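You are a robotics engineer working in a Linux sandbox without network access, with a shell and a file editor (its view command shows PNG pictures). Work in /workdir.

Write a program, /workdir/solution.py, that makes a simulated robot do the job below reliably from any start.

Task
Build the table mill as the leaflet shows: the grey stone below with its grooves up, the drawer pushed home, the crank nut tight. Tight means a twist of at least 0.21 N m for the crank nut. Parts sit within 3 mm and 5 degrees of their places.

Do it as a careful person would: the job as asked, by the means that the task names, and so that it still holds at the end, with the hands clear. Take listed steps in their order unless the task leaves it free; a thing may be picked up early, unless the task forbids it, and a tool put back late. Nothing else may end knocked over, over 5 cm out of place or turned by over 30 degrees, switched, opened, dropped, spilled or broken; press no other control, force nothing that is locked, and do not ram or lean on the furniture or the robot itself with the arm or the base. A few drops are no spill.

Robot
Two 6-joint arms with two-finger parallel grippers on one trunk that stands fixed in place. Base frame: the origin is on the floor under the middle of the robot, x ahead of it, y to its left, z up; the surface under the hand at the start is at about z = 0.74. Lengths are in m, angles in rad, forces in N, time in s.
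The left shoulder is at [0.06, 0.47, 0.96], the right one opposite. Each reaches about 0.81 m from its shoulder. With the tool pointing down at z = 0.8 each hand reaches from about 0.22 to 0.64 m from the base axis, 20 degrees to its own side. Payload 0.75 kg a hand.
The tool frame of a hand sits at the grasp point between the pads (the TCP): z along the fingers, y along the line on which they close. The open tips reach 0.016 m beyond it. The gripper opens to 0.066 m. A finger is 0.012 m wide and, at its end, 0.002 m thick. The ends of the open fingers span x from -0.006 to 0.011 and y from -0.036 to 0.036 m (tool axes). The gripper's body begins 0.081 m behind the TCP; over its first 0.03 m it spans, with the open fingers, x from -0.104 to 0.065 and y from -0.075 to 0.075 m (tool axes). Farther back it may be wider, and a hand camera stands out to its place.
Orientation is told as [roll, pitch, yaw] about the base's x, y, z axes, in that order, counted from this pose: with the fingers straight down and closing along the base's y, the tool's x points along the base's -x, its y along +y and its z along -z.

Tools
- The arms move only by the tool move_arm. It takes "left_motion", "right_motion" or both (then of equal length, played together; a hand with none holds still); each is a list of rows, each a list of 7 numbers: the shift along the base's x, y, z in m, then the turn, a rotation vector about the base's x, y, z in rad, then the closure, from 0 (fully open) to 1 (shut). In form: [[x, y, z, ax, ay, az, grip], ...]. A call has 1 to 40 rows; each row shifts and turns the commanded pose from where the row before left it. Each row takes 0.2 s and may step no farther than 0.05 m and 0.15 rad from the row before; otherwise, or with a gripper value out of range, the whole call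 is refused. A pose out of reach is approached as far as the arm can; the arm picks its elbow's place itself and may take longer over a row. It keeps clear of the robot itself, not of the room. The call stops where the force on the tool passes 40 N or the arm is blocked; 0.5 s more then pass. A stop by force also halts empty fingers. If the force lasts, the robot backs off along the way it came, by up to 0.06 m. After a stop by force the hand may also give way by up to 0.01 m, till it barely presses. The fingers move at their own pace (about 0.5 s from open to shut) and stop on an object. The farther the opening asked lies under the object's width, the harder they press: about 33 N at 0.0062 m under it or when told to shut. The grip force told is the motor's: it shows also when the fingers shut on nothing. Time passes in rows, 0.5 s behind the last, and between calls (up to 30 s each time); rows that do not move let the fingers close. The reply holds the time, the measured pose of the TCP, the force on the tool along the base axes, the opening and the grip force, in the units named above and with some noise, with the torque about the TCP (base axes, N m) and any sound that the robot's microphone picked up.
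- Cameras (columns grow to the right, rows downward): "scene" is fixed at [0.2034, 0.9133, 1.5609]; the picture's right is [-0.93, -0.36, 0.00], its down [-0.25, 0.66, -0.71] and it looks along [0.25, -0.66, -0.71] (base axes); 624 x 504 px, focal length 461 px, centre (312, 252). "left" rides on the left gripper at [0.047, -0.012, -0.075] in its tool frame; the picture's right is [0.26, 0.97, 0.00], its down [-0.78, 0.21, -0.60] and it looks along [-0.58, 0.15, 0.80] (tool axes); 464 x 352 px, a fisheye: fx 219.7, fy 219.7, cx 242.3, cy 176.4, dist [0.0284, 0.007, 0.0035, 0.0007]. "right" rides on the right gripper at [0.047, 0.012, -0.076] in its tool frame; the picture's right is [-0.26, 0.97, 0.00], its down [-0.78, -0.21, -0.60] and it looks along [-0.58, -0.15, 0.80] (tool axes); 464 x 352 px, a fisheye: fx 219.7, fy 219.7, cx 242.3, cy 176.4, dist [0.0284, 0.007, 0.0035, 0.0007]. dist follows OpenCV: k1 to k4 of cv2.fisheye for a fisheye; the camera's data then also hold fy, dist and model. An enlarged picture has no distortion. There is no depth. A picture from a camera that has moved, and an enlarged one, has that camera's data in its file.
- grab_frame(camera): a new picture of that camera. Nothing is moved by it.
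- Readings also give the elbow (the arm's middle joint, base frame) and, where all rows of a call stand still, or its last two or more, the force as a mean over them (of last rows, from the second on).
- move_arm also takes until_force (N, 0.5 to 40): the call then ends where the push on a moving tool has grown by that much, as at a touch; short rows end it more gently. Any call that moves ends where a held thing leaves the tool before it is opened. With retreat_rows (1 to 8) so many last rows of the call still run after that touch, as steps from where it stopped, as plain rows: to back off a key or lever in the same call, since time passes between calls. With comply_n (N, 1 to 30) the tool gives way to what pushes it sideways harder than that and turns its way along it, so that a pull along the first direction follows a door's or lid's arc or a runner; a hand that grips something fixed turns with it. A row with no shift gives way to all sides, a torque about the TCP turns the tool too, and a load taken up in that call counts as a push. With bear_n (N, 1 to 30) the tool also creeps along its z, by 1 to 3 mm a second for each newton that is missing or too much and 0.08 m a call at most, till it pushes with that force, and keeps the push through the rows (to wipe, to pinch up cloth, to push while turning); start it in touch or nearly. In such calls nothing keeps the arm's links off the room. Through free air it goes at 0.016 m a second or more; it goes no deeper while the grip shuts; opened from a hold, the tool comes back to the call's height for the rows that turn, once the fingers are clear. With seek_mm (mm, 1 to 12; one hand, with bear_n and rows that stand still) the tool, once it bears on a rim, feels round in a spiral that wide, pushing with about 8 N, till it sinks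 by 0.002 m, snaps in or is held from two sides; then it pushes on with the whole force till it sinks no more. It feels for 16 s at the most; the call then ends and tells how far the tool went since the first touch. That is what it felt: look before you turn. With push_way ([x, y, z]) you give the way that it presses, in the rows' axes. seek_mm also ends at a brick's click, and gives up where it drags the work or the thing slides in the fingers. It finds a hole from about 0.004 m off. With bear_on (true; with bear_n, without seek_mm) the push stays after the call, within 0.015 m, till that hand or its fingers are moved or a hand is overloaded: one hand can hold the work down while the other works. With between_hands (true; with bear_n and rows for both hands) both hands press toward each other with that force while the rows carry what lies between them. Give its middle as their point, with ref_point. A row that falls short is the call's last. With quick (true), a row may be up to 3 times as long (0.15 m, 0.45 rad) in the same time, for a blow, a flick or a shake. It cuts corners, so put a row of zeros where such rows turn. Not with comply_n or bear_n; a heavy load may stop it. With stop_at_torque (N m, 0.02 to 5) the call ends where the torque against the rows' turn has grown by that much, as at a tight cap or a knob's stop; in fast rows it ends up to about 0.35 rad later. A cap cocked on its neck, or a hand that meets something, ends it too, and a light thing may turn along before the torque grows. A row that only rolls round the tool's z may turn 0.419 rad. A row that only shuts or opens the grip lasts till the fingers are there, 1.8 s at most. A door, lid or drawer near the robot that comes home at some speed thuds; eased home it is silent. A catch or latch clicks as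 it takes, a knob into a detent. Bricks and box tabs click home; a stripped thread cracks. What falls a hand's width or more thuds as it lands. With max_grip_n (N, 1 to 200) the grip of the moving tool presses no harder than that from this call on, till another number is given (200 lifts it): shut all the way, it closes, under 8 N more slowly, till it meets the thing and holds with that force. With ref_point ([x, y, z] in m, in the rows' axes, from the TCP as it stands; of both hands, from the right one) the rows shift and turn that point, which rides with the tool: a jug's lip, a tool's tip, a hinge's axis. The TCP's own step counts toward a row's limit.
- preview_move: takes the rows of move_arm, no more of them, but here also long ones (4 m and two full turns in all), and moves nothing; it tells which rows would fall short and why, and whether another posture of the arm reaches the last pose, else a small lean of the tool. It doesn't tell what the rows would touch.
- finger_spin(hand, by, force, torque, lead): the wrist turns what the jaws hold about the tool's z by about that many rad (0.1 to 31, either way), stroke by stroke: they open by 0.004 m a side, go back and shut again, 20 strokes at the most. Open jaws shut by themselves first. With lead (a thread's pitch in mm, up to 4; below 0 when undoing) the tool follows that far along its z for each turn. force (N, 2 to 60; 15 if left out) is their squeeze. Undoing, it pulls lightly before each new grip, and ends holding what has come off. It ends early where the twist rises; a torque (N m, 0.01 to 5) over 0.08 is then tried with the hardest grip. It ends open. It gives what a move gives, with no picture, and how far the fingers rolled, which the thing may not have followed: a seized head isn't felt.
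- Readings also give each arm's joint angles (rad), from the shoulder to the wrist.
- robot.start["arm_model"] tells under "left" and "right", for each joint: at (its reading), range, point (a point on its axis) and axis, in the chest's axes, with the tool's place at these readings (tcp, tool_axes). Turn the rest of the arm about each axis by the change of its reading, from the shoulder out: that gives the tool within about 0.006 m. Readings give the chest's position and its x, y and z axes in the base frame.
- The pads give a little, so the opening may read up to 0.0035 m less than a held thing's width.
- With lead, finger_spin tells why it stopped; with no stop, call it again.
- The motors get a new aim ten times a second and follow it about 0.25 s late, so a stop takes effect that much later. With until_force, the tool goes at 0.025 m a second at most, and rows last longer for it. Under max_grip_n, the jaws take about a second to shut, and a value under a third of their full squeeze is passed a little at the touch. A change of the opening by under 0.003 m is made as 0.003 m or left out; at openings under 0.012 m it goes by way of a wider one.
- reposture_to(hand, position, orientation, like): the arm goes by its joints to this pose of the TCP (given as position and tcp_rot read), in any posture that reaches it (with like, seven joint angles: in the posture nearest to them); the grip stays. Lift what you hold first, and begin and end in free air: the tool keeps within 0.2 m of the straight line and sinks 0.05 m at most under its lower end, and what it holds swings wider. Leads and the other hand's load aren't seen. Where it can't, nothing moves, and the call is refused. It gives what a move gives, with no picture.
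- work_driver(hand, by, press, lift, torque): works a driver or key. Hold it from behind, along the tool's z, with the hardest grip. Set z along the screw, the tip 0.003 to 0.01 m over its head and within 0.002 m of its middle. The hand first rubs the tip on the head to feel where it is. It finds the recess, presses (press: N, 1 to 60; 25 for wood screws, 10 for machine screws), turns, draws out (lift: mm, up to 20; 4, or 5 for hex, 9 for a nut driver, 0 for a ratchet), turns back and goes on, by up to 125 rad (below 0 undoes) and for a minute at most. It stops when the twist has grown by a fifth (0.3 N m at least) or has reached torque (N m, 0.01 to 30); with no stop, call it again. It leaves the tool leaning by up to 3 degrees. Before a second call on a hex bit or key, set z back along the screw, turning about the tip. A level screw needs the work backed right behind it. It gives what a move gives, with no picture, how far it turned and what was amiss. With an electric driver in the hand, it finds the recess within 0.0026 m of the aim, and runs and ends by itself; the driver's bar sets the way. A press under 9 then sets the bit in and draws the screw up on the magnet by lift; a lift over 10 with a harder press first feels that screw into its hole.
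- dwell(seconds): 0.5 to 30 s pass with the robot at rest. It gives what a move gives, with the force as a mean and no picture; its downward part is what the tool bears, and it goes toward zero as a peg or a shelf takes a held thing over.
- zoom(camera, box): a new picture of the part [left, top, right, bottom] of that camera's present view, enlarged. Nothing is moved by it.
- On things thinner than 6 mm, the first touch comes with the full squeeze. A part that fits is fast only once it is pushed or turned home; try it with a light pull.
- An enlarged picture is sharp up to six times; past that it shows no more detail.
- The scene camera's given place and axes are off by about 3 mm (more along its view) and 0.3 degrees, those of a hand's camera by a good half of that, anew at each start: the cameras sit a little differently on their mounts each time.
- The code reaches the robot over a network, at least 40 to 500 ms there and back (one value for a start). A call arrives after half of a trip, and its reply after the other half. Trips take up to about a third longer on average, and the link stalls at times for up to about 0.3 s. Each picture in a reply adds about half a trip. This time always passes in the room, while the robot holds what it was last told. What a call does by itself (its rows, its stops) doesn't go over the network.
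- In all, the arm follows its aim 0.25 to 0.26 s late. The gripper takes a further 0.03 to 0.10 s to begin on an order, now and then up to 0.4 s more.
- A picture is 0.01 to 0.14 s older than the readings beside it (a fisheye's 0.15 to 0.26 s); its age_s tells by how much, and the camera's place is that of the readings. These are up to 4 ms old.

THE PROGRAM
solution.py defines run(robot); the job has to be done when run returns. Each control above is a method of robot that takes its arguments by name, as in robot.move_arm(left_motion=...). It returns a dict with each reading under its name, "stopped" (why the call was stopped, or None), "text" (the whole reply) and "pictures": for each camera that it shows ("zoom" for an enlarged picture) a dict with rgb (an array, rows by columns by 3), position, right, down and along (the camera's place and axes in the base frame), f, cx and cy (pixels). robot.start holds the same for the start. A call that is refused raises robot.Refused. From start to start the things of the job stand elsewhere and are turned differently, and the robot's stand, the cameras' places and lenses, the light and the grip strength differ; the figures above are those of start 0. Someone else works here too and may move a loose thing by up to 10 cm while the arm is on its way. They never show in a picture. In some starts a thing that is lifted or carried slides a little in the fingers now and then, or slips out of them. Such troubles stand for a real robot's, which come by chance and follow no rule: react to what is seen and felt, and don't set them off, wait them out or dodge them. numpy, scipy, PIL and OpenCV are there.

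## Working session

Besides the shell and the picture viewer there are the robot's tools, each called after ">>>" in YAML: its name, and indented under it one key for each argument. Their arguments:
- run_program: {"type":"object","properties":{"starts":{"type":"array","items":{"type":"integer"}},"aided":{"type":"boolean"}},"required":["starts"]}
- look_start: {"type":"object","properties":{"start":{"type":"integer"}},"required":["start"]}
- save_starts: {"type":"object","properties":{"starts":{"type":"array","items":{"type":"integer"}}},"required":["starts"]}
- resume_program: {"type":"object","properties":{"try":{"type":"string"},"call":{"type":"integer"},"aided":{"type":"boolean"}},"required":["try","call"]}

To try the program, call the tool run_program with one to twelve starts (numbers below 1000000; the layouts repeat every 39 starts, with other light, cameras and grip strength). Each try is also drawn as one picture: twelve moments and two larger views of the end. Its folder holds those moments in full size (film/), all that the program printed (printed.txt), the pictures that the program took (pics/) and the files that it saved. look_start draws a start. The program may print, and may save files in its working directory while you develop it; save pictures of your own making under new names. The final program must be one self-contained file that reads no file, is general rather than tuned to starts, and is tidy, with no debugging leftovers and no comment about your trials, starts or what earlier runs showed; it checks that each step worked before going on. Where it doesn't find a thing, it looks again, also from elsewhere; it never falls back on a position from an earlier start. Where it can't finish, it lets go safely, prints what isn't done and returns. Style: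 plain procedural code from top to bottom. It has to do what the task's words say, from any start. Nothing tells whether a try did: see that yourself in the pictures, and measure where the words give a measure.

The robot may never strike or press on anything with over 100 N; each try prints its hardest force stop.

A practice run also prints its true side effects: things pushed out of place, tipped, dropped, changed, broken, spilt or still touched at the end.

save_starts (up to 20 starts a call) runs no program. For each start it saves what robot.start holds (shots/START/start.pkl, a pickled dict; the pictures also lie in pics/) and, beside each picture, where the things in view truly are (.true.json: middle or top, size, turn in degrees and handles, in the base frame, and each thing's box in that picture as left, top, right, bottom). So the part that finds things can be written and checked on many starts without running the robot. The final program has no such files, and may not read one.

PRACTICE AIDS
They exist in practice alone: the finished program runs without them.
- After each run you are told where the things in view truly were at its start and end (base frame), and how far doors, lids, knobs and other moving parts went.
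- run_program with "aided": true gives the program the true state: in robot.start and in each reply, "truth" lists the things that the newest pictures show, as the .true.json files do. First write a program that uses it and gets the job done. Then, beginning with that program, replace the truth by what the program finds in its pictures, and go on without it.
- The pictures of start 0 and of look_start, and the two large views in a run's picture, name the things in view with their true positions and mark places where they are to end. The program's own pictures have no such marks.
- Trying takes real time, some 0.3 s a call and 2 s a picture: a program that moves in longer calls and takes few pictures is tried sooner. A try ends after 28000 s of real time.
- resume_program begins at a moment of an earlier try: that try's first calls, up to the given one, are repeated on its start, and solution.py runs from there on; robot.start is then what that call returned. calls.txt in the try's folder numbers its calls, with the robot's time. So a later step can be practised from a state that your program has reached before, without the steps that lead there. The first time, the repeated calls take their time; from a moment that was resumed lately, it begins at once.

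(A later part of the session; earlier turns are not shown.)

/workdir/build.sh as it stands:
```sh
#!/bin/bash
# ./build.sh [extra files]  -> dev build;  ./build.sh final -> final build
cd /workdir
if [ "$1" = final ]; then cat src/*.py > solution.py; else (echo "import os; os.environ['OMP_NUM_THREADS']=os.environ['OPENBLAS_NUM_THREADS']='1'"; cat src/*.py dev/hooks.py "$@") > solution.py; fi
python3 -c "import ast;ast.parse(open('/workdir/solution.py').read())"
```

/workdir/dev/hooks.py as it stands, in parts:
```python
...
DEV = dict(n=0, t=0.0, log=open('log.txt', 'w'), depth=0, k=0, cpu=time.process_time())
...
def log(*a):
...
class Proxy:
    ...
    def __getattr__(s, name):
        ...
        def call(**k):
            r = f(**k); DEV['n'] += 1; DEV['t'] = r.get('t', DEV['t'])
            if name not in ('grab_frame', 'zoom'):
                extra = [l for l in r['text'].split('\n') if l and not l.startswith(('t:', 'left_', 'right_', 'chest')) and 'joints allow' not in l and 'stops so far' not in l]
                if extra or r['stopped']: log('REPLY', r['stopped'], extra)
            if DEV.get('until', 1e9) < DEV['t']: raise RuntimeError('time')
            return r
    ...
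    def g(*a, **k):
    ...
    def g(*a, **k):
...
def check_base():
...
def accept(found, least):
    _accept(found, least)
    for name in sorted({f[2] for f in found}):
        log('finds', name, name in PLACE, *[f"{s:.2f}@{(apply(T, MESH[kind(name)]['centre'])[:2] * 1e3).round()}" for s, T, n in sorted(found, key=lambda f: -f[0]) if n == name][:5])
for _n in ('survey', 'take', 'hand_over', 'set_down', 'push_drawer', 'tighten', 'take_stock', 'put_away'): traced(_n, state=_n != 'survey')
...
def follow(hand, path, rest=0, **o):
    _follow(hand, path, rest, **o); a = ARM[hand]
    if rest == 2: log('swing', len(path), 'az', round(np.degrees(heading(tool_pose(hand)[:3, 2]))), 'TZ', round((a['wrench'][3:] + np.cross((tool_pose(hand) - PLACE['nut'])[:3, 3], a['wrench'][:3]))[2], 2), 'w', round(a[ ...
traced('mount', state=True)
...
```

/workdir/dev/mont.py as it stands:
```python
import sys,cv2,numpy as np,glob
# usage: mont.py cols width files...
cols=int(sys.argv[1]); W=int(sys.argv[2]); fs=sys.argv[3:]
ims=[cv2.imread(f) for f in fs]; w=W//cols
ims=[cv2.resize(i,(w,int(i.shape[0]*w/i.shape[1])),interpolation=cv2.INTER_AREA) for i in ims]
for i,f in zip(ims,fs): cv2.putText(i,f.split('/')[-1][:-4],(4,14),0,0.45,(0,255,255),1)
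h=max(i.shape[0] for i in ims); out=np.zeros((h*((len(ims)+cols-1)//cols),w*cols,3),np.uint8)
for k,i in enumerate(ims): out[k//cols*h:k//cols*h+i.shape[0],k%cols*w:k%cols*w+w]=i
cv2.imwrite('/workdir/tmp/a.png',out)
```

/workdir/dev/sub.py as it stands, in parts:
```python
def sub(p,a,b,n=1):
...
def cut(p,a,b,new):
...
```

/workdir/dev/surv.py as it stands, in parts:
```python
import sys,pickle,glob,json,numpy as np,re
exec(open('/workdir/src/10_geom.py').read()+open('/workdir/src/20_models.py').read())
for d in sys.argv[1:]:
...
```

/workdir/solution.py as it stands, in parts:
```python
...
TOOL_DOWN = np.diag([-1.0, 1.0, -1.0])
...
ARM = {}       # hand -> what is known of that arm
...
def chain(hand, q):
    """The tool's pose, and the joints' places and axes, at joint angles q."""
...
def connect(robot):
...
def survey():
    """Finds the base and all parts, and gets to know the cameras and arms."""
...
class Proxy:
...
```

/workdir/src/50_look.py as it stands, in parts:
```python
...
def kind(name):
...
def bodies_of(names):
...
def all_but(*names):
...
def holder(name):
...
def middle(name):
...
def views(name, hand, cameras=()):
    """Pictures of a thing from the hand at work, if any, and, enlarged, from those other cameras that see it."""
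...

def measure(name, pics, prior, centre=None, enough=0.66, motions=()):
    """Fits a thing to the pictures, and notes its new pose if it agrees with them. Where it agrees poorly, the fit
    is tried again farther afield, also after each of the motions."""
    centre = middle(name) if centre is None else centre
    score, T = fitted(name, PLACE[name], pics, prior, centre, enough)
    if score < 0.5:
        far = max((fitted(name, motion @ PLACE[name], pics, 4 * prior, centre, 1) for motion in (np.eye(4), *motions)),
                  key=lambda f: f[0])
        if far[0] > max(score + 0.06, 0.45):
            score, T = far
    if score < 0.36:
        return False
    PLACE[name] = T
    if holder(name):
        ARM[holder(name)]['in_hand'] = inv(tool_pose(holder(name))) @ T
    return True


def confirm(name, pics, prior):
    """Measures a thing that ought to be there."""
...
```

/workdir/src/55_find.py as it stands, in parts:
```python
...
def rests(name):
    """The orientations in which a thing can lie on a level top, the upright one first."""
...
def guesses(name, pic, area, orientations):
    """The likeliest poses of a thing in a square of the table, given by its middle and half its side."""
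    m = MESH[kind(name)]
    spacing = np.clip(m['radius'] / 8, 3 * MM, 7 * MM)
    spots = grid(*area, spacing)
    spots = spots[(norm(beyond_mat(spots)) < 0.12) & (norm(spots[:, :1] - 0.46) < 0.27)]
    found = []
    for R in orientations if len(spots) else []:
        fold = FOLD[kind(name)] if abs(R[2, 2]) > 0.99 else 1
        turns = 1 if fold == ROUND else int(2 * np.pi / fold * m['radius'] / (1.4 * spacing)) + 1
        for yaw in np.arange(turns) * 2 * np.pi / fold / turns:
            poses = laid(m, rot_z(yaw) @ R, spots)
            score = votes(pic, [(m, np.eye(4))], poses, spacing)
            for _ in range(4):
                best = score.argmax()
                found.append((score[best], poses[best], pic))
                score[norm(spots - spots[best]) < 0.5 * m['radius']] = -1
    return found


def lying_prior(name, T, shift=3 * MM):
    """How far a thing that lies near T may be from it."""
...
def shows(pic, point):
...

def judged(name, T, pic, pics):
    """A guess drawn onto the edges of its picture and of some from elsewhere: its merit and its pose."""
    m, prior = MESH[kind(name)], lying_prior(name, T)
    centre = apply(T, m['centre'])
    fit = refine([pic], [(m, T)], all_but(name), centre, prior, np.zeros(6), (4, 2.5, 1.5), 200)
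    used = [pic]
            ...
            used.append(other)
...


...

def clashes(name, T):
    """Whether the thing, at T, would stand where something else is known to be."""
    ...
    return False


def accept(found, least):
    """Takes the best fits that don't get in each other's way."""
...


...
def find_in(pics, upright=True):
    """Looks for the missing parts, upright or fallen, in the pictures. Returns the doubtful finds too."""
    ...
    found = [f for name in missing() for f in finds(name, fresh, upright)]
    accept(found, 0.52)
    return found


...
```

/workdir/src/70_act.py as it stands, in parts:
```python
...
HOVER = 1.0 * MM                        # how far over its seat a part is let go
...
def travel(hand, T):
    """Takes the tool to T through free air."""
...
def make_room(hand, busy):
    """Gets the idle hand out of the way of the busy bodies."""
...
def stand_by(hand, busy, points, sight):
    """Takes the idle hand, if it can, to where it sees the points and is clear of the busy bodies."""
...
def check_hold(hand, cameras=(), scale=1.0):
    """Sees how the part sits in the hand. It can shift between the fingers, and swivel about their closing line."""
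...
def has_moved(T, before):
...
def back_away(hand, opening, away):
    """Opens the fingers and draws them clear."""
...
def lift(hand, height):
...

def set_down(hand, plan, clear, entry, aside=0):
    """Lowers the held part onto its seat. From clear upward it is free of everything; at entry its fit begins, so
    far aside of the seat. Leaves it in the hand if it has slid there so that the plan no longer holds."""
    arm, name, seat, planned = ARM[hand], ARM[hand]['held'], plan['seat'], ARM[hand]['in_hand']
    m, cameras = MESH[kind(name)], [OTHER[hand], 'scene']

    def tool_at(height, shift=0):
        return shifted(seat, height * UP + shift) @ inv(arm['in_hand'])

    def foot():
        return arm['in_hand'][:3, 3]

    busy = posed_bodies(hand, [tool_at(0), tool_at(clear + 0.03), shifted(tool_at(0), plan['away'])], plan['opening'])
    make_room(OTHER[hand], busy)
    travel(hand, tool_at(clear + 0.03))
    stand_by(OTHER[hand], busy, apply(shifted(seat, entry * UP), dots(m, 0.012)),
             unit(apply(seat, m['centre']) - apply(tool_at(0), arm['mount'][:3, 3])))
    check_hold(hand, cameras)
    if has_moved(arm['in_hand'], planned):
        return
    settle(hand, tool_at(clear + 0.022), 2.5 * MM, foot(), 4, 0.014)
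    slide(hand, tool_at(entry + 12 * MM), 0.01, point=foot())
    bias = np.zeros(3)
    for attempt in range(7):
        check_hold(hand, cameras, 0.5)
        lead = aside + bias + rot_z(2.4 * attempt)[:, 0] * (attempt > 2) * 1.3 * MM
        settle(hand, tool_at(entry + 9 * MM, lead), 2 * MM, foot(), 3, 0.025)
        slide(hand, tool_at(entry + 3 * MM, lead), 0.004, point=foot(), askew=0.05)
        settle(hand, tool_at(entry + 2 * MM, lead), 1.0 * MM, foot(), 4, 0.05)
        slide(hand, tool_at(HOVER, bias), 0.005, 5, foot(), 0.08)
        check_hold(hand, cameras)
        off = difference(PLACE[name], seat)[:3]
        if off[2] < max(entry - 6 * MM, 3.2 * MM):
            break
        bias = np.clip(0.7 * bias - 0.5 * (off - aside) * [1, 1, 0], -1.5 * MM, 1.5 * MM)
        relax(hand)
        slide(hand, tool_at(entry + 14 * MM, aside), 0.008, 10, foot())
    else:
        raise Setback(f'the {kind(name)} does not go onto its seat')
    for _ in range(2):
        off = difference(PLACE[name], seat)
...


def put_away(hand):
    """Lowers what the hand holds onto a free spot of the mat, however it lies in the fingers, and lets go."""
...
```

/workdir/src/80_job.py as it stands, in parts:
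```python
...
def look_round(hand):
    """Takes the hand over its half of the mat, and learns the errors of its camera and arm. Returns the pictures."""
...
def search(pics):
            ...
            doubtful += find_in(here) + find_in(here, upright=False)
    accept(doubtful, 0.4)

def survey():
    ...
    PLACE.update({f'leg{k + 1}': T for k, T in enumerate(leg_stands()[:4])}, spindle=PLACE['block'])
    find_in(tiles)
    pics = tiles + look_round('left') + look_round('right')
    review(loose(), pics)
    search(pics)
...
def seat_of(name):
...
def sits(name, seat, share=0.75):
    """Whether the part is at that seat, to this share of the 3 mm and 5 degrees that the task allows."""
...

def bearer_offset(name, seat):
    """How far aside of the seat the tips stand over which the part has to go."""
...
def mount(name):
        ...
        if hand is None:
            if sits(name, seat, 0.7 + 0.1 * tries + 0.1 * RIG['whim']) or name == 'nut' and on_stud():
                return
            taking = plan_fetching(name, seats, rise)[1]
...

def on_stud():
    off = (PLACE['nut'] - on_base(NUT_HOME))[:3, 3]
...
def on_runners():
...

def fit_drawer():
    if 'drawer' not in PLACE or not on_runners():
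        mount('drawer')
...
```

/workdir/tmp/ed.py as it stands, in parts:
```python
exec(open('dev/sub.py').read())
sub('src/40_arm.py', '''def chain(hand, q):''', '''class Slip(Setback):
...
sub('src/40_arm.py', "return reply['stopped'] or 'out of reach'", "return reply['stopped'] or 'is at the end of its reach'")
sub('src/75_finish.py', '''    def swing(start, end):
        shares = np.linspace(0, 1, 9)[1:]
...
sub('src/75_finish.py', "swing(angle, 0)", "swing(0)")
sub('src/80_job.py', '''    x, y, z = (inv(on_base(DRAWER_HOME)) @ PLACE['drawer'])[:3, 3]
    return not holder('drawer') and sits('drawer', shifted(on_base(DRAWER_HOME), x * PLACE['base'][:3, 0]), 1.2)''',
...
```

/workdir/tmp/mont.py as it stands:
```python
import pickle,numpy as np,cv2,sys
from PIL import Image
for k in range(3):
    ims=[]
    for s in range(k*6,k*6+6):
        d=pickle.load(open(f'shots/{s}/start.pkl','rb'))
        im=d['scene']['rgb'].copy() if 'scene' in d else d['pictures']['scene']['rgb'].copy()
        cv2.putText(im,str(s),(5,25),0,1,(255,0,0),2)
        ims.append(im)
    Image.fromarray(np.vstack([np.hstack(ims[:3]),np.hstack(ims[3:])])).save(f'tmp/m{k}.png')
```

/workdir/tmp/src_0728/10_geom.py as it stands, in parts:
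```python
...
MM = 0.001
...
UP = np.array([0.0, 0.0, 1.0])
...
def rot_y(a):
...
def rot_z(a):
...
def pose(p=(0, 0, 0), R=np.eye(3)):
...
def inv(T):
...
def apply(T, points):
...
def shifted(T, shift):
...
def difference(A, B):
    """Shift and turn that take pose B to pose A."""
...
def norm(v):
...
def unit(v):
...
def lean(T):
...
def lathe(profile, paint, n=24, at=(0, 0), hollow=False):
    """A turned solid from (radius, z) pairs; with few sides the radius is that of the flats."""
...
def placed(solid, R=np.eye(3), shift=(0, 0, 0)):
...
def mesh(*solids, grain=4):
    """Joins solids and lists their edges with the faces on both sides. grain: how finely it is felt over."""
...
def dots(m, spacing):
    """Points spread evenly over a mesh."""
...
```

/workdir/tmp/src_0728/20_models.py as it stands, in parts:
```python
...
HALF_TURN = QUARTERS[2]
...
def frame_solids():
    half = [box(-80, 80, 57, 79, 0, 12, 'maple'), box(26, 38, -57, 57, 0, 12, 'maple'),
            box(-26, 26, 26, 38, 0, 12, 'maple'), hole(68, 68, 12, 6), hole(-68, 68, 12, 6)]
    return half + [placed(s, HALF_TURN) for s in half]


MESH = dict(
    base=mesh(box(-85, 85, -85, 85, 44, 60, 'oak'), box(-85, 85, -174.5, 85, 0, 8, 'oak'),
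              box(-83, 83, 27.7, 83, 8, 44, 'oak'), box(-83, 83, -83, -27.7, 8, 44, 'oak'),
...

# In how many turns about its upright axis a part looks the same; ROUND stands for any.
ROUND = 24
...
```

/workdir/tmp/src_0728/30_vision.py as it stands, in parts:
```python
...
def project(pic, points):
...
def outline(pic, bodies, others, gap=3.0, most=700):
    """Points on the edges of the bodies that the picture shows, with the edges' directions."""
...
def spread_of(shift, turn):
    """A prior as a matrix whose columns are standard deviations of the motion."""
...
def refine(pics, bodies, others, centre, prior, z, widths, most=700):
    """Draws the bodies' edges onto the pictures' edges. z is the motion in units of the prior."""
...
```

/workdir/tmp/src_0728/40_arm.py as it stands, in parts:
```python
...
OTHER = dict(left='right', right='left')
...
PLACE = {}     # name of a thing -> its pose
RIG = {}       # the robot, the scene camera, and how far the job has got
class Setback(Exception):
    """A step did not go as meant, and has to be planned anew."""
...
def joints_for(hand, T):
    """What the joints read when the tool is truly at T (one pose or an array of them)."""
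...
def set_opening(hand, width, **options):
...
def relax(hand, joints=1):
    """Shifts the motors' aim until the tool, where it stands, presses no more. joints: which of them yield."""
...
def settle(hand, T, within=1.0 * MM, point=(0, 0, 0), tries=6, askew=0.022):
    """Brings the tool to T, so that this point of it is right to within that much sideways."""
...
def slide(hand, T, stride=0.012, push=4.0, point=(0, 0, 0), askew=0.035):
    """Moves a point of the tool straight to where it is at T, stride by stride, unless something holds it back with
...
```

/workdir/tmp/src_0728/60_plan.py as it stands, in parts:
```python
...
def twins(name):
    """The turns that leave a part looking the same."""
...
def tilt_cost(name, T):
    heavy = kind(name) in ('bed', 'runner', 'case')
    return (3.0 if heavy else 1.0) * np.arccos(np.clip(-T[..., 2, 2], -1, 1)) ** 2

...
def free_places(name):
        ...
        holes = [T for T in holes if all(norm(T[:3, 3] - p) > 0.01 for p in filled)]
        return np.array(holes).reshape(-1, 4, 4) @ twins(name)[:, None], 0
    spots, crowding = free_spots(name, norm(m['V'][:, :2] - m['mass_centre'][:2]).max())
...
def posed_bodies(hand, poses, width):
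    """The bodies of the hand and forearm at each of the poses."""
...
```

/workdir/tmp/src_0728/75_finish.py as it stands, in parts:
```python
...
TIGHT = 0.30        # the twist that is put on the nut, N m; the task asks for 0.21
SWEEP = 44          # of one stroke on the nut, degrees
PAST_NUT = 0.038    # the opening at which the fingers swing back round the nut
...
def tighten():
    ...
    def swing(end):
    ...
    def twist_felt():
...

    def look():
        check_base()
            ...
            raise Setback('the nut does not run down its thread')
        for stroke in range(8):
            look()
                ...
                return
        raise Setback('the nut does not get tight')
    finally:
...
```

```bash
cd /workdir && python3 - <<'E'
exec(open('dev/sub.py').read())
cut('src/55_find.py', "def judged(", "def clashes(", '''def judged(name, T, pics):
    """A guess drawn onto the edges of pictures from up to four places: its merit, its pose and the thing's name."""
    m, used = MESH[kind(name)], []
    centre = apply(T, m['centre'])
    for pic in sorted(pics, key=lambda p: norm(p['T'][:3, 3] - centre) / p['f']):
        if len(used) < 4 and all(norm((pic['T'] - p['T'])[:3, 3]) > 0.05 for p in used) and shows(pic, centre):
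            used.append(pic)
    fit = refine(used, [(m, T)], all_but(name), centre, lying_prior(name, T), np.zeros(6), (4, 2.5, 1.5, 1), 200)
    return fit['score'] * fit['count'] / (fit['count'] + 20) - 0.1 * (len(used) < 2), fit['motion'] @ T, name


def finds(name, pics, upright):
    """The best fits of a thing anywhere in the pictures' areas."""
    orientations = rests(name)[:1] if upright else rests(name)[1:]
    found = [g for pic in pics for area in pic['areas'] for g in guesses(name, pic, area, orientations)]
    m, kept = MESH[kind(name)], []
    for _, T in sorted(found, key=lambda g: -g[0]):
        alike = sum(norm(apply(T, m['centre']) - apply(K, m['centre'])) < 0.6 * m['radius'] for K in kept)
        if len(kept) < 12 and alike < 3 and not clashes(name, T):
            kept.append(T)
    return [judged(name, T, pics) for T in kept]


''')
sub('src/55_find.py', "found.append((score[best], poses[best], pic))", "found.append((score[best], poses[best]))")
sub('src/55_find.py', "def accept(found, least):", "def accept(found, least=0.4):")
sub('src/55_find.py', "accept(found, 0.52)", "accept(found)")
sub('src/80_job.py', "accept(doubtful, 0.4)", "accept(doubtful, 0.28)")
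sub('src/80_job.py', """    find_in(tiles)
    pics = tiles + look_round('left') + look_round('right')
""", """    found = find_in(tiles)
    pics = tiles + look_round('left') + look_round('right')
    found = [judged(name, T, pics) for merit, T, name in found if merit > 0.15]
    for _, _, name in found:
        PLACE.pop(name, None)
    accept(found)
""")
sub('src/20_models.py', """MESH = dict(
""", """KNOB = placed(lathe([(3.5, 25), (6, 37), (5, 39.2)], 'brass', 16), rot_y(-np.pi / 2), (0, 0, 16.5))
MESH = dict(
""")
sub('src/20_models.py', """                     'maple'),
                placed(lathe([(3.5, 25), (6, 37), (5, 39.2)], 'brass', 16), rot_y(-np.pi / 2), (0, 0, 16.5))),
""", """                     'maple'), KNOB),
    knob=mesh(KNOB),
""")
sub('src/50_look.py', "def measure(name,", '''def facing(T, pics):
    """The drawer's box looks alike from both ends: its pose T, turned round if the pictures show the knob so."""
    def knob_seen(X):
        fit = refine(pics, [(MESH['knob'], X)], all_but('drawer') + [(MESH['drawer'], X)], X[:3, 3],
                     spread_of(0.3 * MM, 0), np.zeros(6), (1.2,))
        return fit['support'] - 0.25 * fit['count']

    turned = T @ pose([13.6 * MM, 0, 0], HALF_TURN)
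    return turned if knob_seen(turned) > knob_seen(T) + 2 else T


def measure(name,''')
sub('src/50_look.py', """    PLACE[name] = T
    if holder(name):""", """    PLACE[name] = facing(T, pics) if name == 'drawer' and not holder(name) else T
    if holder(name):""")
sub('dev/hooks.py', "def accept(found, least):", "def accept(found, least=0.4):")
sub('dev/hooks.py', "        log('finds', name,", "        if name not in PLACE or max(f[0] for f in found if f[2] == name) < 0.5: log('finds', name,")
E
cat runs/036_start16/calls.txt | head -40 | cut -c1-110; ls runs/036_start16/pics | head -50 | tr '\n' ' '
```

```text
1 5.3 s move_arm
2 12.9 s move_arm
3 13.1 s grab_frame
4 14.8 s zoom
5 15.0 s zoom
6 15.2 s zoom
7 15.5 s zoom
8 15.7 s zoom
9 15.9 s zoom
10 16.2 s zoom
11 16.4 s zoom
12 45.5 s move_arm
13 45.7 s grab_frame
14 49.8 s move_arm
15 50.0 s grab_frame
16 54.9 s move_arm
17 55.1 s grab_frame
18 58.0 s move_arm
19 58.2 s grab_frame
20 60.8 s move_arm
21 60.9 s grab_frame
22 67.0 s move_arm
23 73.3 s move_arm
24 73.4 s grab_frame
25 77.6 s move_arm
26 77.7 s grab_frame
27 82.7 s move_arm
28 82.8 s grab_frame
29 85.8 s move_arm
30 85.9 s grab_frame
31 88.5 s move_arm
32 88.6 s grab_frame
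33 100.2 s move_arm
34 102.3 s move_arm
000_left.json 000_left.png 000_right.json 000_right.png 000_scene.json 000_scene.png 005_scene.json 005_scene.png 006_zoom.json 006_zoom.png 007_zoom.json 007_zoom.png 008_zoom.json 008_zoom.png 009_zoom.json 009_zoom.png 010_zoom.json 010_zoom.png 011_zoom.json 011_zoom.png 012_zoom.json 012_zoom.png 013_zoom.json 013_zoom.png 016_left.json 016_left.png 018_left.json 018_left.png 021_left.json 021_left.png 023_left.json 023_left.png 026_left.json 026_left.png 031_right.json 031_right.png 033_right.json 033_right.png 036_right.json 036_right.png 038_right.json 038_right.png 041_right.json 041_right.png 
```

```bash
cd /workdir && ./build.sh && cat runs/036_start16/pics/016_left.json; echo; cat > dev/replay.py <<'E'
import os,sys,glob,json,pickle
os.environ['OMP_NUM_THREADS']=os.environ['OPENBLAS_NUM_THREADS']='1'
import numpy as np
from PIL import Image
d=os.path.abspath(sys.argv[1]); s=int(d.split('start')[-1])
out=f'/workdir/tmp/re_start{s}'; os.makedirs(out,exist_ok=True); os.chdir(out)
exec(open('/workdir/solution.py').read())
def load(f):
    j=json.load(open(f)); j['rgb']=np.array(Image.open(f[:-5]+'.png').convert('RGB')); return j
files=sorted(f for f in glob.glob(d+'/pics/*.json') if 'true' not in f and '/000_' not in f)
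class R:
    Refused=ValueError
    start=pickle.load(open(f'/workdir/shots/{s}/start.pkl','rb'))
    def move_arm(s_,**k):
        r=dict(stopped=None,text='')
        for h,a in ARM.items():
            q=a['aim']-a['slack'] if h+'_motion' in k else a['q']
            T=chain(h,q)[0]
            r[h+'_position']=T[:3,3]; r[h+'_tcp_rot']=Rotation.from_matrix(T[:3,:3]@TOOL_DOWN.T).as_euler('xyz'); r[h+'_width']=0.066*(1-a['grip']); r[h+'_wrist_force']=r[h+'_ft_torque']=[0,0,0]
        return r
    def grab_frame(s_,camera):
        if not files: raise RuntimeError('no more')
        return dict(pictures={camera:load(files.pop(0))},text='')
    def zoom(s_,camera,box): return dict(pictures=dict(zoom=load(files.pop(0))),text='')
connect(Proxy(R()))
try: survey()
except RuntimeError as e: log('stopped',e)
log('END'); pickle.dump(PLACE,open('place.pkl','wb'))
E
ls -d runs/036_* | xargs -P2 -n1 python3 dev/replay.py 2>&1 | tail -5;  python3 dev/surv.py tmp/re_start* | cut -c1-250; tail -qn1 tmp/re_start*/log.txt
```

```text
{"position": [0.2809, 0.4088, 1.034], "right": [-0.2397, 0.9706, -0.0239], "down": [0.7117, 0.1924, 0.6757], "along": [0.6603, 0.145, -0.7368], "f": 219.7, "cx": 242.3, "cy": 176.4, "fy": 219.7, "dist": [0.0284, 0.007, 0.0035, 0.0007], "model": "fisheye", "age_s": 0.173}
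100 [-0.3  5.3  0. ] [] []
113 [ 3.  -4.8 -0.2] [] []
126 [2.3 5.4 0.1] [] [('rynd', array([ 3.4,  1.1, -0.3])), ('case', array([4.1, 0.3, 0. ])), ('frame', array([-3.8, -1.8,  0.7])), ('crank', array([ 3.4,  0.2, -0.5]))]
139 [16.6 -4.6  0.1] [] [('bed', array([ 2.6, -2.1, -0.8])), ('case', array([3.8, 0. , 0.3])), ('damsel', array([3.4, 1.1, 0.3])), ('frame', array([-3.5, -1.5,  0.1]))]
14 [-3.9  4.   0.1] [] []
15 [ 1.8 -2.7 -0.1] [] []
16 [-10.2 -11.4   0.4] [] [('drawer', array([8. , 9.8, 0.2]))]
178 [ 2.7 -4.6  0. ] [] []
23 [-4.9 -5.7 -0.3] [] [('crank', array([ 0.7, -3.8, -4.4]))]
39 [0.  7.6 0.1] [] [('frame', array([ 5.4, -1.4, -1. ])), ('hopper', array([3.3, 0.7, 0.4]))]
[33 0 43] END
[34 0 44] END
[33 0 30] END
[37 0 70] END
[49 0 93] END
[33 0 46] END
[34 0 51] END
[33 0 46] END
[39 0 59] END
[34 0 29] END
```

```bash
cd /workdir && cat > tmp/x.py <<'E'
DRAW=True
_rev=review
def review(names,pics):
    _rev(names,pics)
    for n in ('drawer','crank'):
        k=0
        for p in pics:
            if shows(p,middle(n)):
                u=project(p,middle(n)); r=0.07/norm(middle(n)-p['T'][:3,3])*p['f']
                im=p['rgb']; M=np.array([[128/r,0,128-u[0]*128/r],[0,128/r,128-u[1]*128/r]])
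                im=cv2.warpAffine(im,M,(256,256),flags=cv2.INTER_CUBIC)
                v=project(p,outline(p,bodies_of([n]),all_but(n),gap=2)[0]); v=(v@M[:,:2].T+M[:,2]).astype(int); v=v[((v>=0)&(v<256)).all(1)]
                im[v[:,1],v[:,0]]=(0,255,0); cv2.imwrite(f'v_{n}{k}.png',im[...,::-1]); k+=1
DRAW=False
E
./build.sh tmp/x.py; python3 dev/replay.py runs/036_start16 & python3 dev/replay.py runs/036_start23; wait; grep -h "drawer" tmp/re_start16/log.txt | cut -c1-170; grep -h "crank" tmp/re_start23/log.txt | cut -c1-170;  python3 dev/mont.py 5 256 tmp/re_start16/v_drawer*.png tmp/re_start23/v_crank*.png
```

```text
[11 0 21]  finds drawer False 0.23@[ 555. -398.] 0.21@[ 573. -220.] 0.20@[ 559. -422.] 0.19@[313. -53.] 0.19@[ 574. -219.]
[34 0 29]  finds drawer False 0.31@[ 566. -417.] 0.30@[ 554. -398.] 0.30@[ 558. -413.] 0.21@[ 573. -220.] 0.20@[ 573. -219.]
[11 0 21]  finds crank True 0.45@[277. 309.] 0.43@[277. 308.] 0.09@[ 670. -110.] 0.08@[673. -47.] 0.08@[276. 104.]
[33 0 29]  finds crank True 0.49@[277. 308.] 0.49@[277. 308.]
[33 0 30]  measure crank True score 0.63 s:0.63/193 s:0.64/165 moved [0.4 -1.2 -1.4 -1.6 -0.9 0.6]Traceback (most recent call last):
  File "/workdir/dev/replay.py", line 26, in <module>
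    try: survey()
         ~~~~~~^^
  File "<string>", line 2240, in g
  File "<string>", line 2059, in survey
  File "<string>", line 2335, in review
  File "<string>", line 796, in middle
KeyError: 'drawer'
[ WARN:0@0.008] global loadsave.cpp:275 findDecoder imread_('tmp/re_start16/v_drawer*.png'): can't open/read file: check file path/integrity
Traceback (most recent call last):
  File "/workdir/dev/mont.py", line 5, in <module>
    ims=[cv2.resize(i,(w,int(i.shape[0]*w/i.shape[1])),interpolation=cv2.INTER_AREA) for i in ims]
                             ^^^^^^^
AttributeError: 'NoneType' object has no attribute 'shape'
```

View /workdir/tmp/a.png

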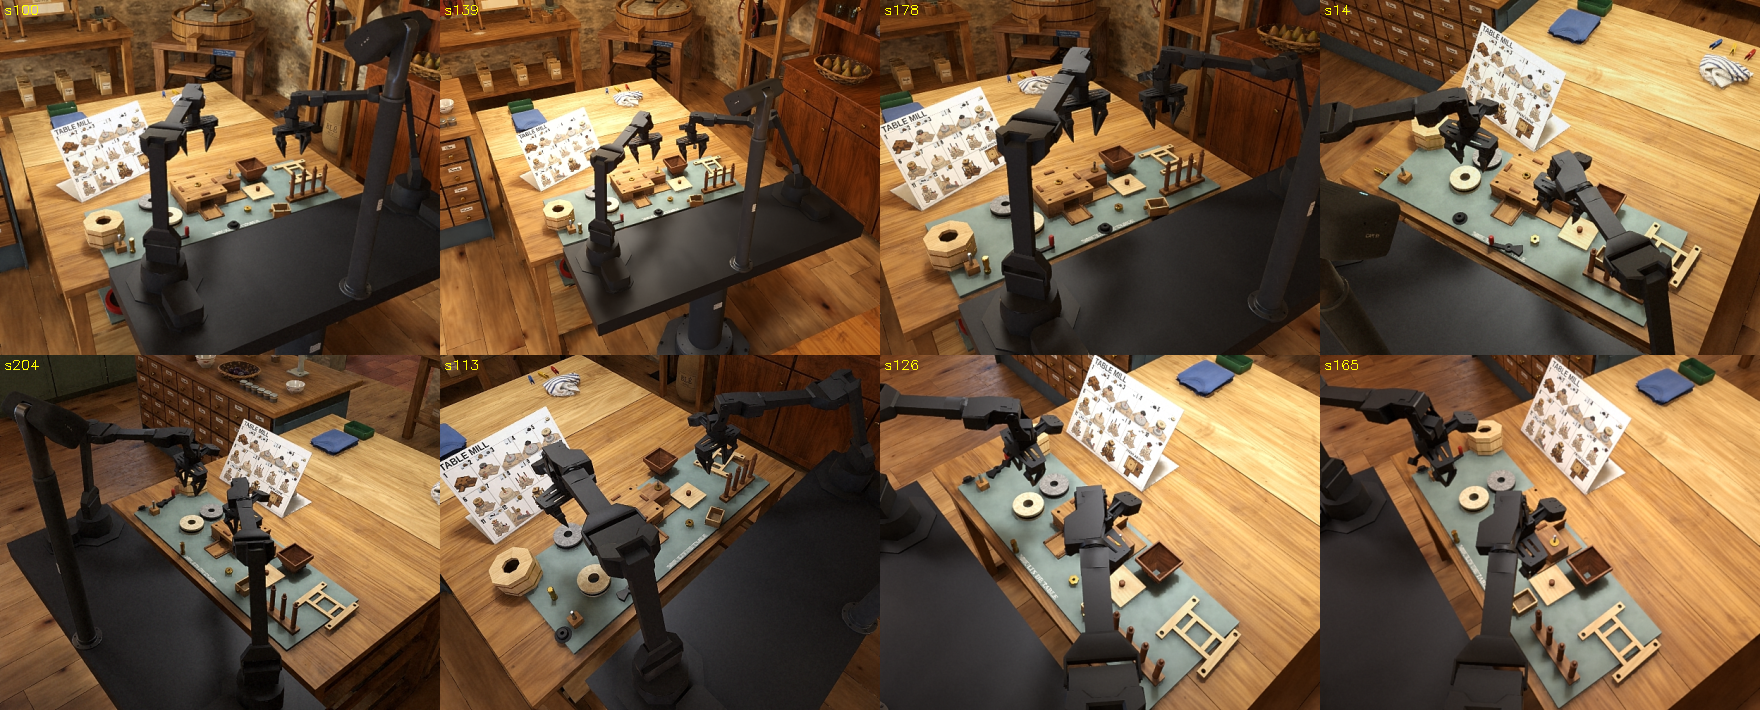

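```bash
cd /workdir && python3 - <<'E'
exec(open('dev/sub.py').read())
sub('src/50_look.py', '''def facing(T, pics):
    """The drawer's box looks alike from both ends: its pose T, turned round if the pictures show the knob so."""
''', '''def facing(name, T, pics):
    """The pose T; for a loose drawer, which looks alike from both ends, turned round if its knob is seen so."""
''')
sub('src/50_look.py', "    return turned if knob_seen(turned) > knob_seen(T) + 2 else T", "    return turned if name == 'drawer' and not holder(name) and knob_seen(turned) > knob_seen(T) + 2 else T")
sub('src/50_look.py', "facing(T, pics) if name == 'drawer' and not holder(name) else T", "facing(name, T, pics)")
sub('src/55_find.py', """    return fit['score'] * fit['count'] / (fit['count'] + 20) - 0.1 * (len(used) < 2), fit['motion'] @ T, name
""", """    merit = fit['score'] * fit['count'] / (fit['count'] + 20) - 0.1 * (len(used) < 2)
    return merit, facing(name, fit['motion'] @ T, used), name
""")

# ---- set_down
sub('src/20_models.py', "# In how many turns about", """# For each kind of part: how far out its fit reaches (mm), and how far askew it may go in and be let go (rad).
FITS = dict(drawer=(30, 0.04), bed=(14, 0.04), spindle=(5, 0.025), rynd=(6, 0.04), runner=(16, 0.04), case=(60, 0.04),
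            damsel=(9, 0.025), leg=(9, 0.018), frame=(96, 0.016), hopper=(22, 0.04), crank=(5, 0.03), lid=(40, 0.04),
            nut=(5, 0.04))
SLIM = ('spindle', 'damsel', 'leg')

# In how many turns about""")
cut('src/70_act.py', "def set_down(", "def put_away(", '''def set_down(hand, plan, clear, entry, aside=0):
    """Lowers the held part onto its seat. From clear upward it is free of everything; at entry its fit begins, so
    far aside of the seat. Leaves it in the hand if it has slid there so that the plan no longer holds."""
    arm, name, seat, planned = ARM[hand], ARM[hand]['held'], plan['seat'], ARM[hand]['in_hand']
    m, cameras, (span, askew) = MESH[kind(name)], [OTHER[hand], 'scene'], FITS[kind(name)]
    last, drop = (-1.5 * MM, 0.9 * MM) if kind(name) in SLIM else (HOVER, 3.2 * MM)

    def tool_at(height, shift=0):
        return shifted(seat, height * UP + shift) @ inv(arm['in_hand'])

    def foot():
        return arm['in_hand'][:3, 3]

    def height():
        """Of the fit's highest point over the seat."""
        return (PLACE[name] - seat)[2, 3] + span * MM * lean(inv(seat) @ PLACE[name])

    def enter(lead, bias):
        settle(hand, tool_at(entry + 9 * MM, lead), 2 * MM, foot(), 4, min(askew, 0.025))
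        slide(hand, tool_at(entry + 3 * MM, lead), 0.004, point=foot(), askew=1.25 * askew)
        settle(hand, tool_at(entry + 2 * MM, lead), 1.0 * MM, foot(), 4, 1.25 * askew)
        slide(hand, tool_at(max(entry - 10 * MM, HOVER), bias), 0.005, 5, foot(), 0.08)
        check_hold(hand, cameras)
        return height() < max(entry - 5 * MM, 3.2 * MM)

    def come_to_rest(leeway):
        for tries in range(5):
            off = difference(PLACE[name], seat)
            near = 1 + leeway * tries
            if norm(off[:2]) < 1.1 * MM * near and height() < drop * near and norm(off[3:]) < askew * near:
                return True
            if off[2] > 3 * MM:
                slide(hand, tool_at(HOVER), 0.005, 5, foot(), 1.5 * askew)
            settle(hand, tool_at(last), 0.9 * MM, foot(), 3, 0.75 * askew)
            check_hold(hand, cameras, 0.5)
        return False

    busy = posed_bodies(hand, [tool_at(0), tool_at(clear + 0.03), shifted(tool_at(0), plan['away'])], plan['opening'])
    make_room(OTHER[hand], busy)
    travel(hand, tool_at(clear + 0.03))
    stand_by(OTHER[hand], busy, apply(shifted(seat, entry * UP), dots(m, 0.012)),
             unit(apply(seat, m['centre']) - apply(tool_at(0), arm['mount'][:3, 3])))
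    check_hold(hand, cameras)
    if has_moved(arm['in_hand'], planned):
        return
    settle(hand, tool_at(clear + 0.022), 2.5 * MM, foot(), 4, 0.014)
    slide(hand, tool_at(entry + 12 * MM), 0.01, point=foot())
    bias = np.zeros(3)
    for attempt in range(7):
        check_hold(hand, cameras, 0.5)
        if has_moved(arm['in_hand'], planned):
            lift(hand, clear - entry + 0.02)
            return
        lead = aside + bias + rot_z(2.4 * attempt)[:, 0] * (attempt > 2) * 1.3 * MM
        if not enter(lead, bias):
            off = (PLACE[name] - seat)[:3, 3] - aside
            bias = np.clip(0.7 * bias - 0.5 * off * [1, 1, 0], -1.5 * MM, 1.5 * MM)
        elif come_to_rest((0.07 if kind(name) in SLIM else 0.25) * (1 + attempt)):
            break
        relax(hand)
        slide(hand, tool_at(entry + 14 * MM, aside), 0.008, 10, foot())
    else:
        raise Setback(f'the {kind(name)} does not go onto its seat')
    relax(hand, np.eye(6)[0])
    arm['held'] = None
    PLACE[name][2, 3] = seat[2, 3]
    back_away(hand, plan['opening'], plan['away'])
    confirm(name, views(name, hand, cameras), spread_of([2 * MM, 2 * MM, 2 * MM], 0.025))


''')
sub('src/60_plan.py', "(3.0 if heavy else 1.0)", "(6.0 if heavy else 1.0)")
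sub('src/60_plan.py', "return np.array(holes).reshape(-1, 4, 4) @ twins(name)[:, None], 0", "return np.array(holes).reshape(-1, 4, 4) @ twins(name)[:, None], 3")
sub('src/80_job.py', """            if sits(name, seat, 0.7 + 0.1 * tries + 0.1 * RIG['whim']) or name == 'nut' and on_stud():
""", """            if dict(drawer=on_runners, nut=on_stud).get(name, lambda: sits(name, seat, 0.7 + 0.1 * tries + 0.1 * RIG['whim']))():
""")
E
grep -n "OFF leg\|OFF spindle\|OFF damsel" runs/032_start12/log.txt | cut -c1-120 | head -40
```

```text
304:[303 501 96]   OFF spindle [0.6 2.6 33.9 -24.4 15.4] yaw -0.6 left
312:[316 516 98]   OFF spindle [0 0 0.4 29.2 30.1] yaw -0.9 left
320:[326 530 98]   OFF spindle [0 0.1 0.1 -0.8 5.7] yaw -0.5 free
512:[555 870 128]   OFF damsel [0 -8.8 59.8 -3.2 51.2] yaw -1.9 left
518:[565 884 130]   OFF damsel [-0.3 1.5 20.7 -34.7 -3.2] yaw 0.2 left
526:[574 896 133]   OFF damsel [-0.9 0.6 1.8 -7.8 -3] yaw 1.0 left
534:[584 911 133]   OFF damsel [-0.9 0.9 0.2 5.3 -0.7] yaw 1.2 free
560:[611 961 137]   OFF leg1 [0.6 -2.3 35.1 -0.9 -8.6] yaw -1.1 left
566:[618 968 137]   OFF leg1 [-0.3 0.6 26 -7.7 0.7] yaw -0.4 left
574:[626 978 137]   OFF leg1 [0.2 0.3 1.3 3.4 16] yaw 0.3 left
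582:[637 991 138]   OFF leg1 [0 -0.3 0.4 -0.9 -1.6] yaw 0.2 free
612:[670 1047 142]   OFF leg2 [0.9 1.1 27.4 5.8 3.5] yaw 0.2 left
620:[680 1058 143]   OFF leg2 [0 0.5 0.5 9.6 14.3] yaw 0.9 left
628:[690 1070 143]   OFF leg2 [0.6 0.1 0.3 1.8 -2.6] yaw 0.7 free
703:[770 1201 159]   OFF leg3 [-0.1 0.4 25.5 4.9 -1.1] yaw 0.1 left
711:[779 1211 159]   OFF leg3 [-0.4 0.4 0.4 -3.8 8] yaw -0.5 left
719:[789 1224 160]   OFF leg3 [-0.5 0.5 0.1 0.3 0.7] yaw -0.5 free
745:[815 1277 166]   OFF leg4 [0.9 -3 32 17.8 -3] yaw 2.1 right
751:[821 1285 168]   OFF leg4 [-2.3 0.6 27.7 1.5 -5.1] yaw -0.2 right
759:[833 1301 170]   OFF leg4 [-0.4 -0.3 0.5 -1.2 -25.8] yaw 0.4 right
767:[844 1316 170]   OFF leg4 [-0.5 -0.6 0.1 0.6 -2.1] yaw 1.2 free
```

```bash
cd /workdir && python3 - <<'E'
exec(open('dev/sub.py').read())
cut('src/70_act.py', "    def come_to_rest(", "    busy = posed_bodies(hand, [tool_at(0)", '''    def at_rest(leeway):
        off = difference(PLACE[name], seat)
        return max(norm(off[:2]) / (1.1 * MM), height() / drop, norm(off[3:]) / askew) < 1 + leeway

    def come_to_rest(leeway):
        for tries in range(4):
            if at_rest(tries * leeway):
                return True
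            if (PLACE[name] - seat)[2, 3] > 3 * MM:
                slide(hand, tool_at(HOVER), 0.005, 5, foot(), 1.5 * askew)
            settle(hand, tool_at(last), 0.9 * MM, foot(), 3, 0.75 * askew)
            check_hold(hand, cameras, 0.5)
        return at_rest(4 * leeway)

''')
sub('src/80_job.py', """            if dict(drawer=on_runners, nut=on_stud).get(name, lambda: sits(name, seat, 0.7 + 0.1 * tries + 0.1 * RIG['whim']))():
""", """            if is_set(name, 0.7 + 0.1 * tries + 0.1 * RIG['whim']):
""")
cut('src/80_job.py', "def on_stud(", "def fit_drawer(", "")
sub('src/80_job.py', "def bearer_offset(", '''def is_set(name, share=0.75):
    """Whether the part has been set in its place: the drawer anywhere on its runners, the nut on its stud."""
    if name not in PLACE or holder(name):
        return False
    off = (inv(seat_of(name)) @ PLACE[name])[:3, 3]
    if name == 'nut':
        return norm(off[:2]) < 2.5 * MM and off[2] < 3.5 * MM and lean(PLACE['nut']) < 0.1
    if name == 'drawer':
        return -0.01 < off[0] < 0.08 and sits(name, seat_of(name) @ pose([off[0], 0, 0]), 1.2)
    return sits(name, seat_of(name), share)


def bearer_offset(''')
sub('src/80_job.py', "if 'drawer' not in PLACE or not on_runners():", "if not is_set('drawer'):")
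cut('src/75_finish.py', "        for stroke in range(8):", "        raise Setback('the nut does not get tight')", '''        for stroke in range(10):
            look()
            settle(hand, tool_at(0), 1.2 * MM, point, 3)
            tight = wring(np.percentile(friction, 25) + max(TIGHT - 0.02 * stroke, 0.24))
            check_base()
            swing(0)
            if tight:
                return
''')
sub('src/75_finish.py', "    def look():", '''    def wring(wanted):
        """One stroke with the hardest grip, which ends where that twist is felt. Returns whether it was."""
        set_opening(hand, 0, max_grip_n=200)
        twists = [0.0]
        for step in np.diff([joints_for(hand, tool_at(angle)) for angle in range(0, SWEEP + 1, 4)], axis=0):
            if np.mean(twists[-2:]) < wanted:
                with suppress(Slip):
                    follow(hand, [arm['q'] + step / 2, arm['q'] + step], 2)
                twists.append(twist_felt())
        set_opening(hand, PAST_NUT)
        return np.mean(twists[-2:]) >= wanted

    def look():''')
sub('dev/hooks.py', "'w', round(a['width'] * 1e3, 1),", "'w', round(a['width'] * 1e3, 1), 'g', DEV.get('g'),")
sub('dev/hooks.py', "            if name not in ('grab_frame', 'zoom'):\n", "            if name not in ('grab_frame', 'zoom'):\n                DEV['g'] = max(r['left_gripper_force'], r['right_gripper_force'])\n")
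E
./build.sh; sed -n 1,40p tmp/t2.py; cat dev/mock.py | head -60
```

```text
exec(open('dev/mock.py').read())
def tl(T): return round(np.degrees(np.arccos(-T[2,2])))
only=[a for a in sys.argv[1:] if not a.isdigit()]
for s in [int(a) for a in sys.argv[1:] if a.isdigit()]:
    load_start(s); PLACE.update(true_places(s)); out=[]
    for name,(_,rise,_) in STEPS.items():
        if name not in PLACE: continue
        seat=seat_of(name); seats=seat@twins(name); t=time.time(); rise=rise*MM+.02
        if not only or kind(name) in only:
            cost,tk=plan_fetching(name,seats,rise); txt=f'{name}:{cost:.1f}'
            if tk:
                h=tk['hand']; txt+=f" {h[0]}{tl(PLACE[name]@tk['G'])}"; hold=inv(tk['G']),tk['width']
                c,p=plan_setting(h,name,seats,rise,hold)
                if c>12:
                    c,p=plan_passing(h,name,finishing(name,seats,rise),hold)
                    if p and 'taking' in p: txt+=f" >H{tl(seat@p['taking']['G'])}"
                    elif p: txt+=f" >S{(p['seat'][:2,3]*1e3).round().astype(int)}"
            out.append(txt+(f' ({time.time()-t:.0f}s)' if time.time()-t>4 else ''))
        PLACE[name]=seat if name!='drawer' else seat@pose([.069,0,0])
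    if not only or 'strokes' in only:
        t=time.time()
        try:
            r=plan_strokes(); out.append(f"strokes {r[0][0]} tilt {tl(r[1])} az {np.degrees(heading(r[1][:3,2])):.0f} camz {r[1][2,0]:.2f} ({time.time()-t:.0f}s)")
        except Setback as e: out.append(str(e))
    print(s,' | '.join(out),flush=True)
exec(open('/workdir/dev/env2.py').read())
NAME={'flour drawer':'drawer','bed stone':'bed','mill spindle':'spindle','iron rynd':'rynd','runner stone':'runner','stone case':'case','brass damsel':'damsel','turned leg':'leg','hopper frame':'frame','mill hopper':'hopper','hopper lid':'lid','crank handle':'crank','crank nut':'nut'}
YAW0={'drawer':90,'frame':90}
class Fake: pass
def load_start(s):
    r=Fake(); r.start=pickle.load(open(f'/workdir/shots/{s}/start.pkl','rb')); PLACE.clear(); connect(r); return r
def true_places(s):
    ts=truth(s); sp=[t for t in ts if t['name']=='mill spindle'][0]['centre']; off=np.r_[sp[0]-.35,sp[1]-.52,0]
    B=pose(np.array([.525,.155,.752])+off)
    out=dict(base=B,mat=B,rack=B@pose([-.175,-.395,0]),block=B@pose([-.175,.365,0]))
    keep=dict(PLACE); PLACE.update(out)
    for k in range(4): out[f'leg{k+1}']=out['rack']@pose([0,.075-.05*k,0])
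    for t in ts:
        n=NAME[t['name']]
        if n=='leg': continue
        m=MESH[n]; R=rot_z((t['yaw']+YAW0.get(n,0))*DEG)
        if t['tilt']>45: R=R@min(rests(n),key=lambda R:abs(np.degrees(np.arccos(R[2,2]))-t['tilt']))
        c=np.r_[t['centre'][:2],.752]+R@(m['mass_centre']-m['centre'])*[1,1,0]
        out[n]=laid(m,R,c[None])[0] if t['tilt'] else pose(np.r_[t['centre'][:2],.752]-R@(m['centre']*[1,1,0]),R)
    PLACE.clear(); PLACE.update(keep)
    return out
def load_state(path):
    s = pickle.load(open(path, 'rb')); ARM.update(s['ARM']); PLACE.clear(); PLACE.update(s['PLACE']); RIG.update(s['RIG'])
```

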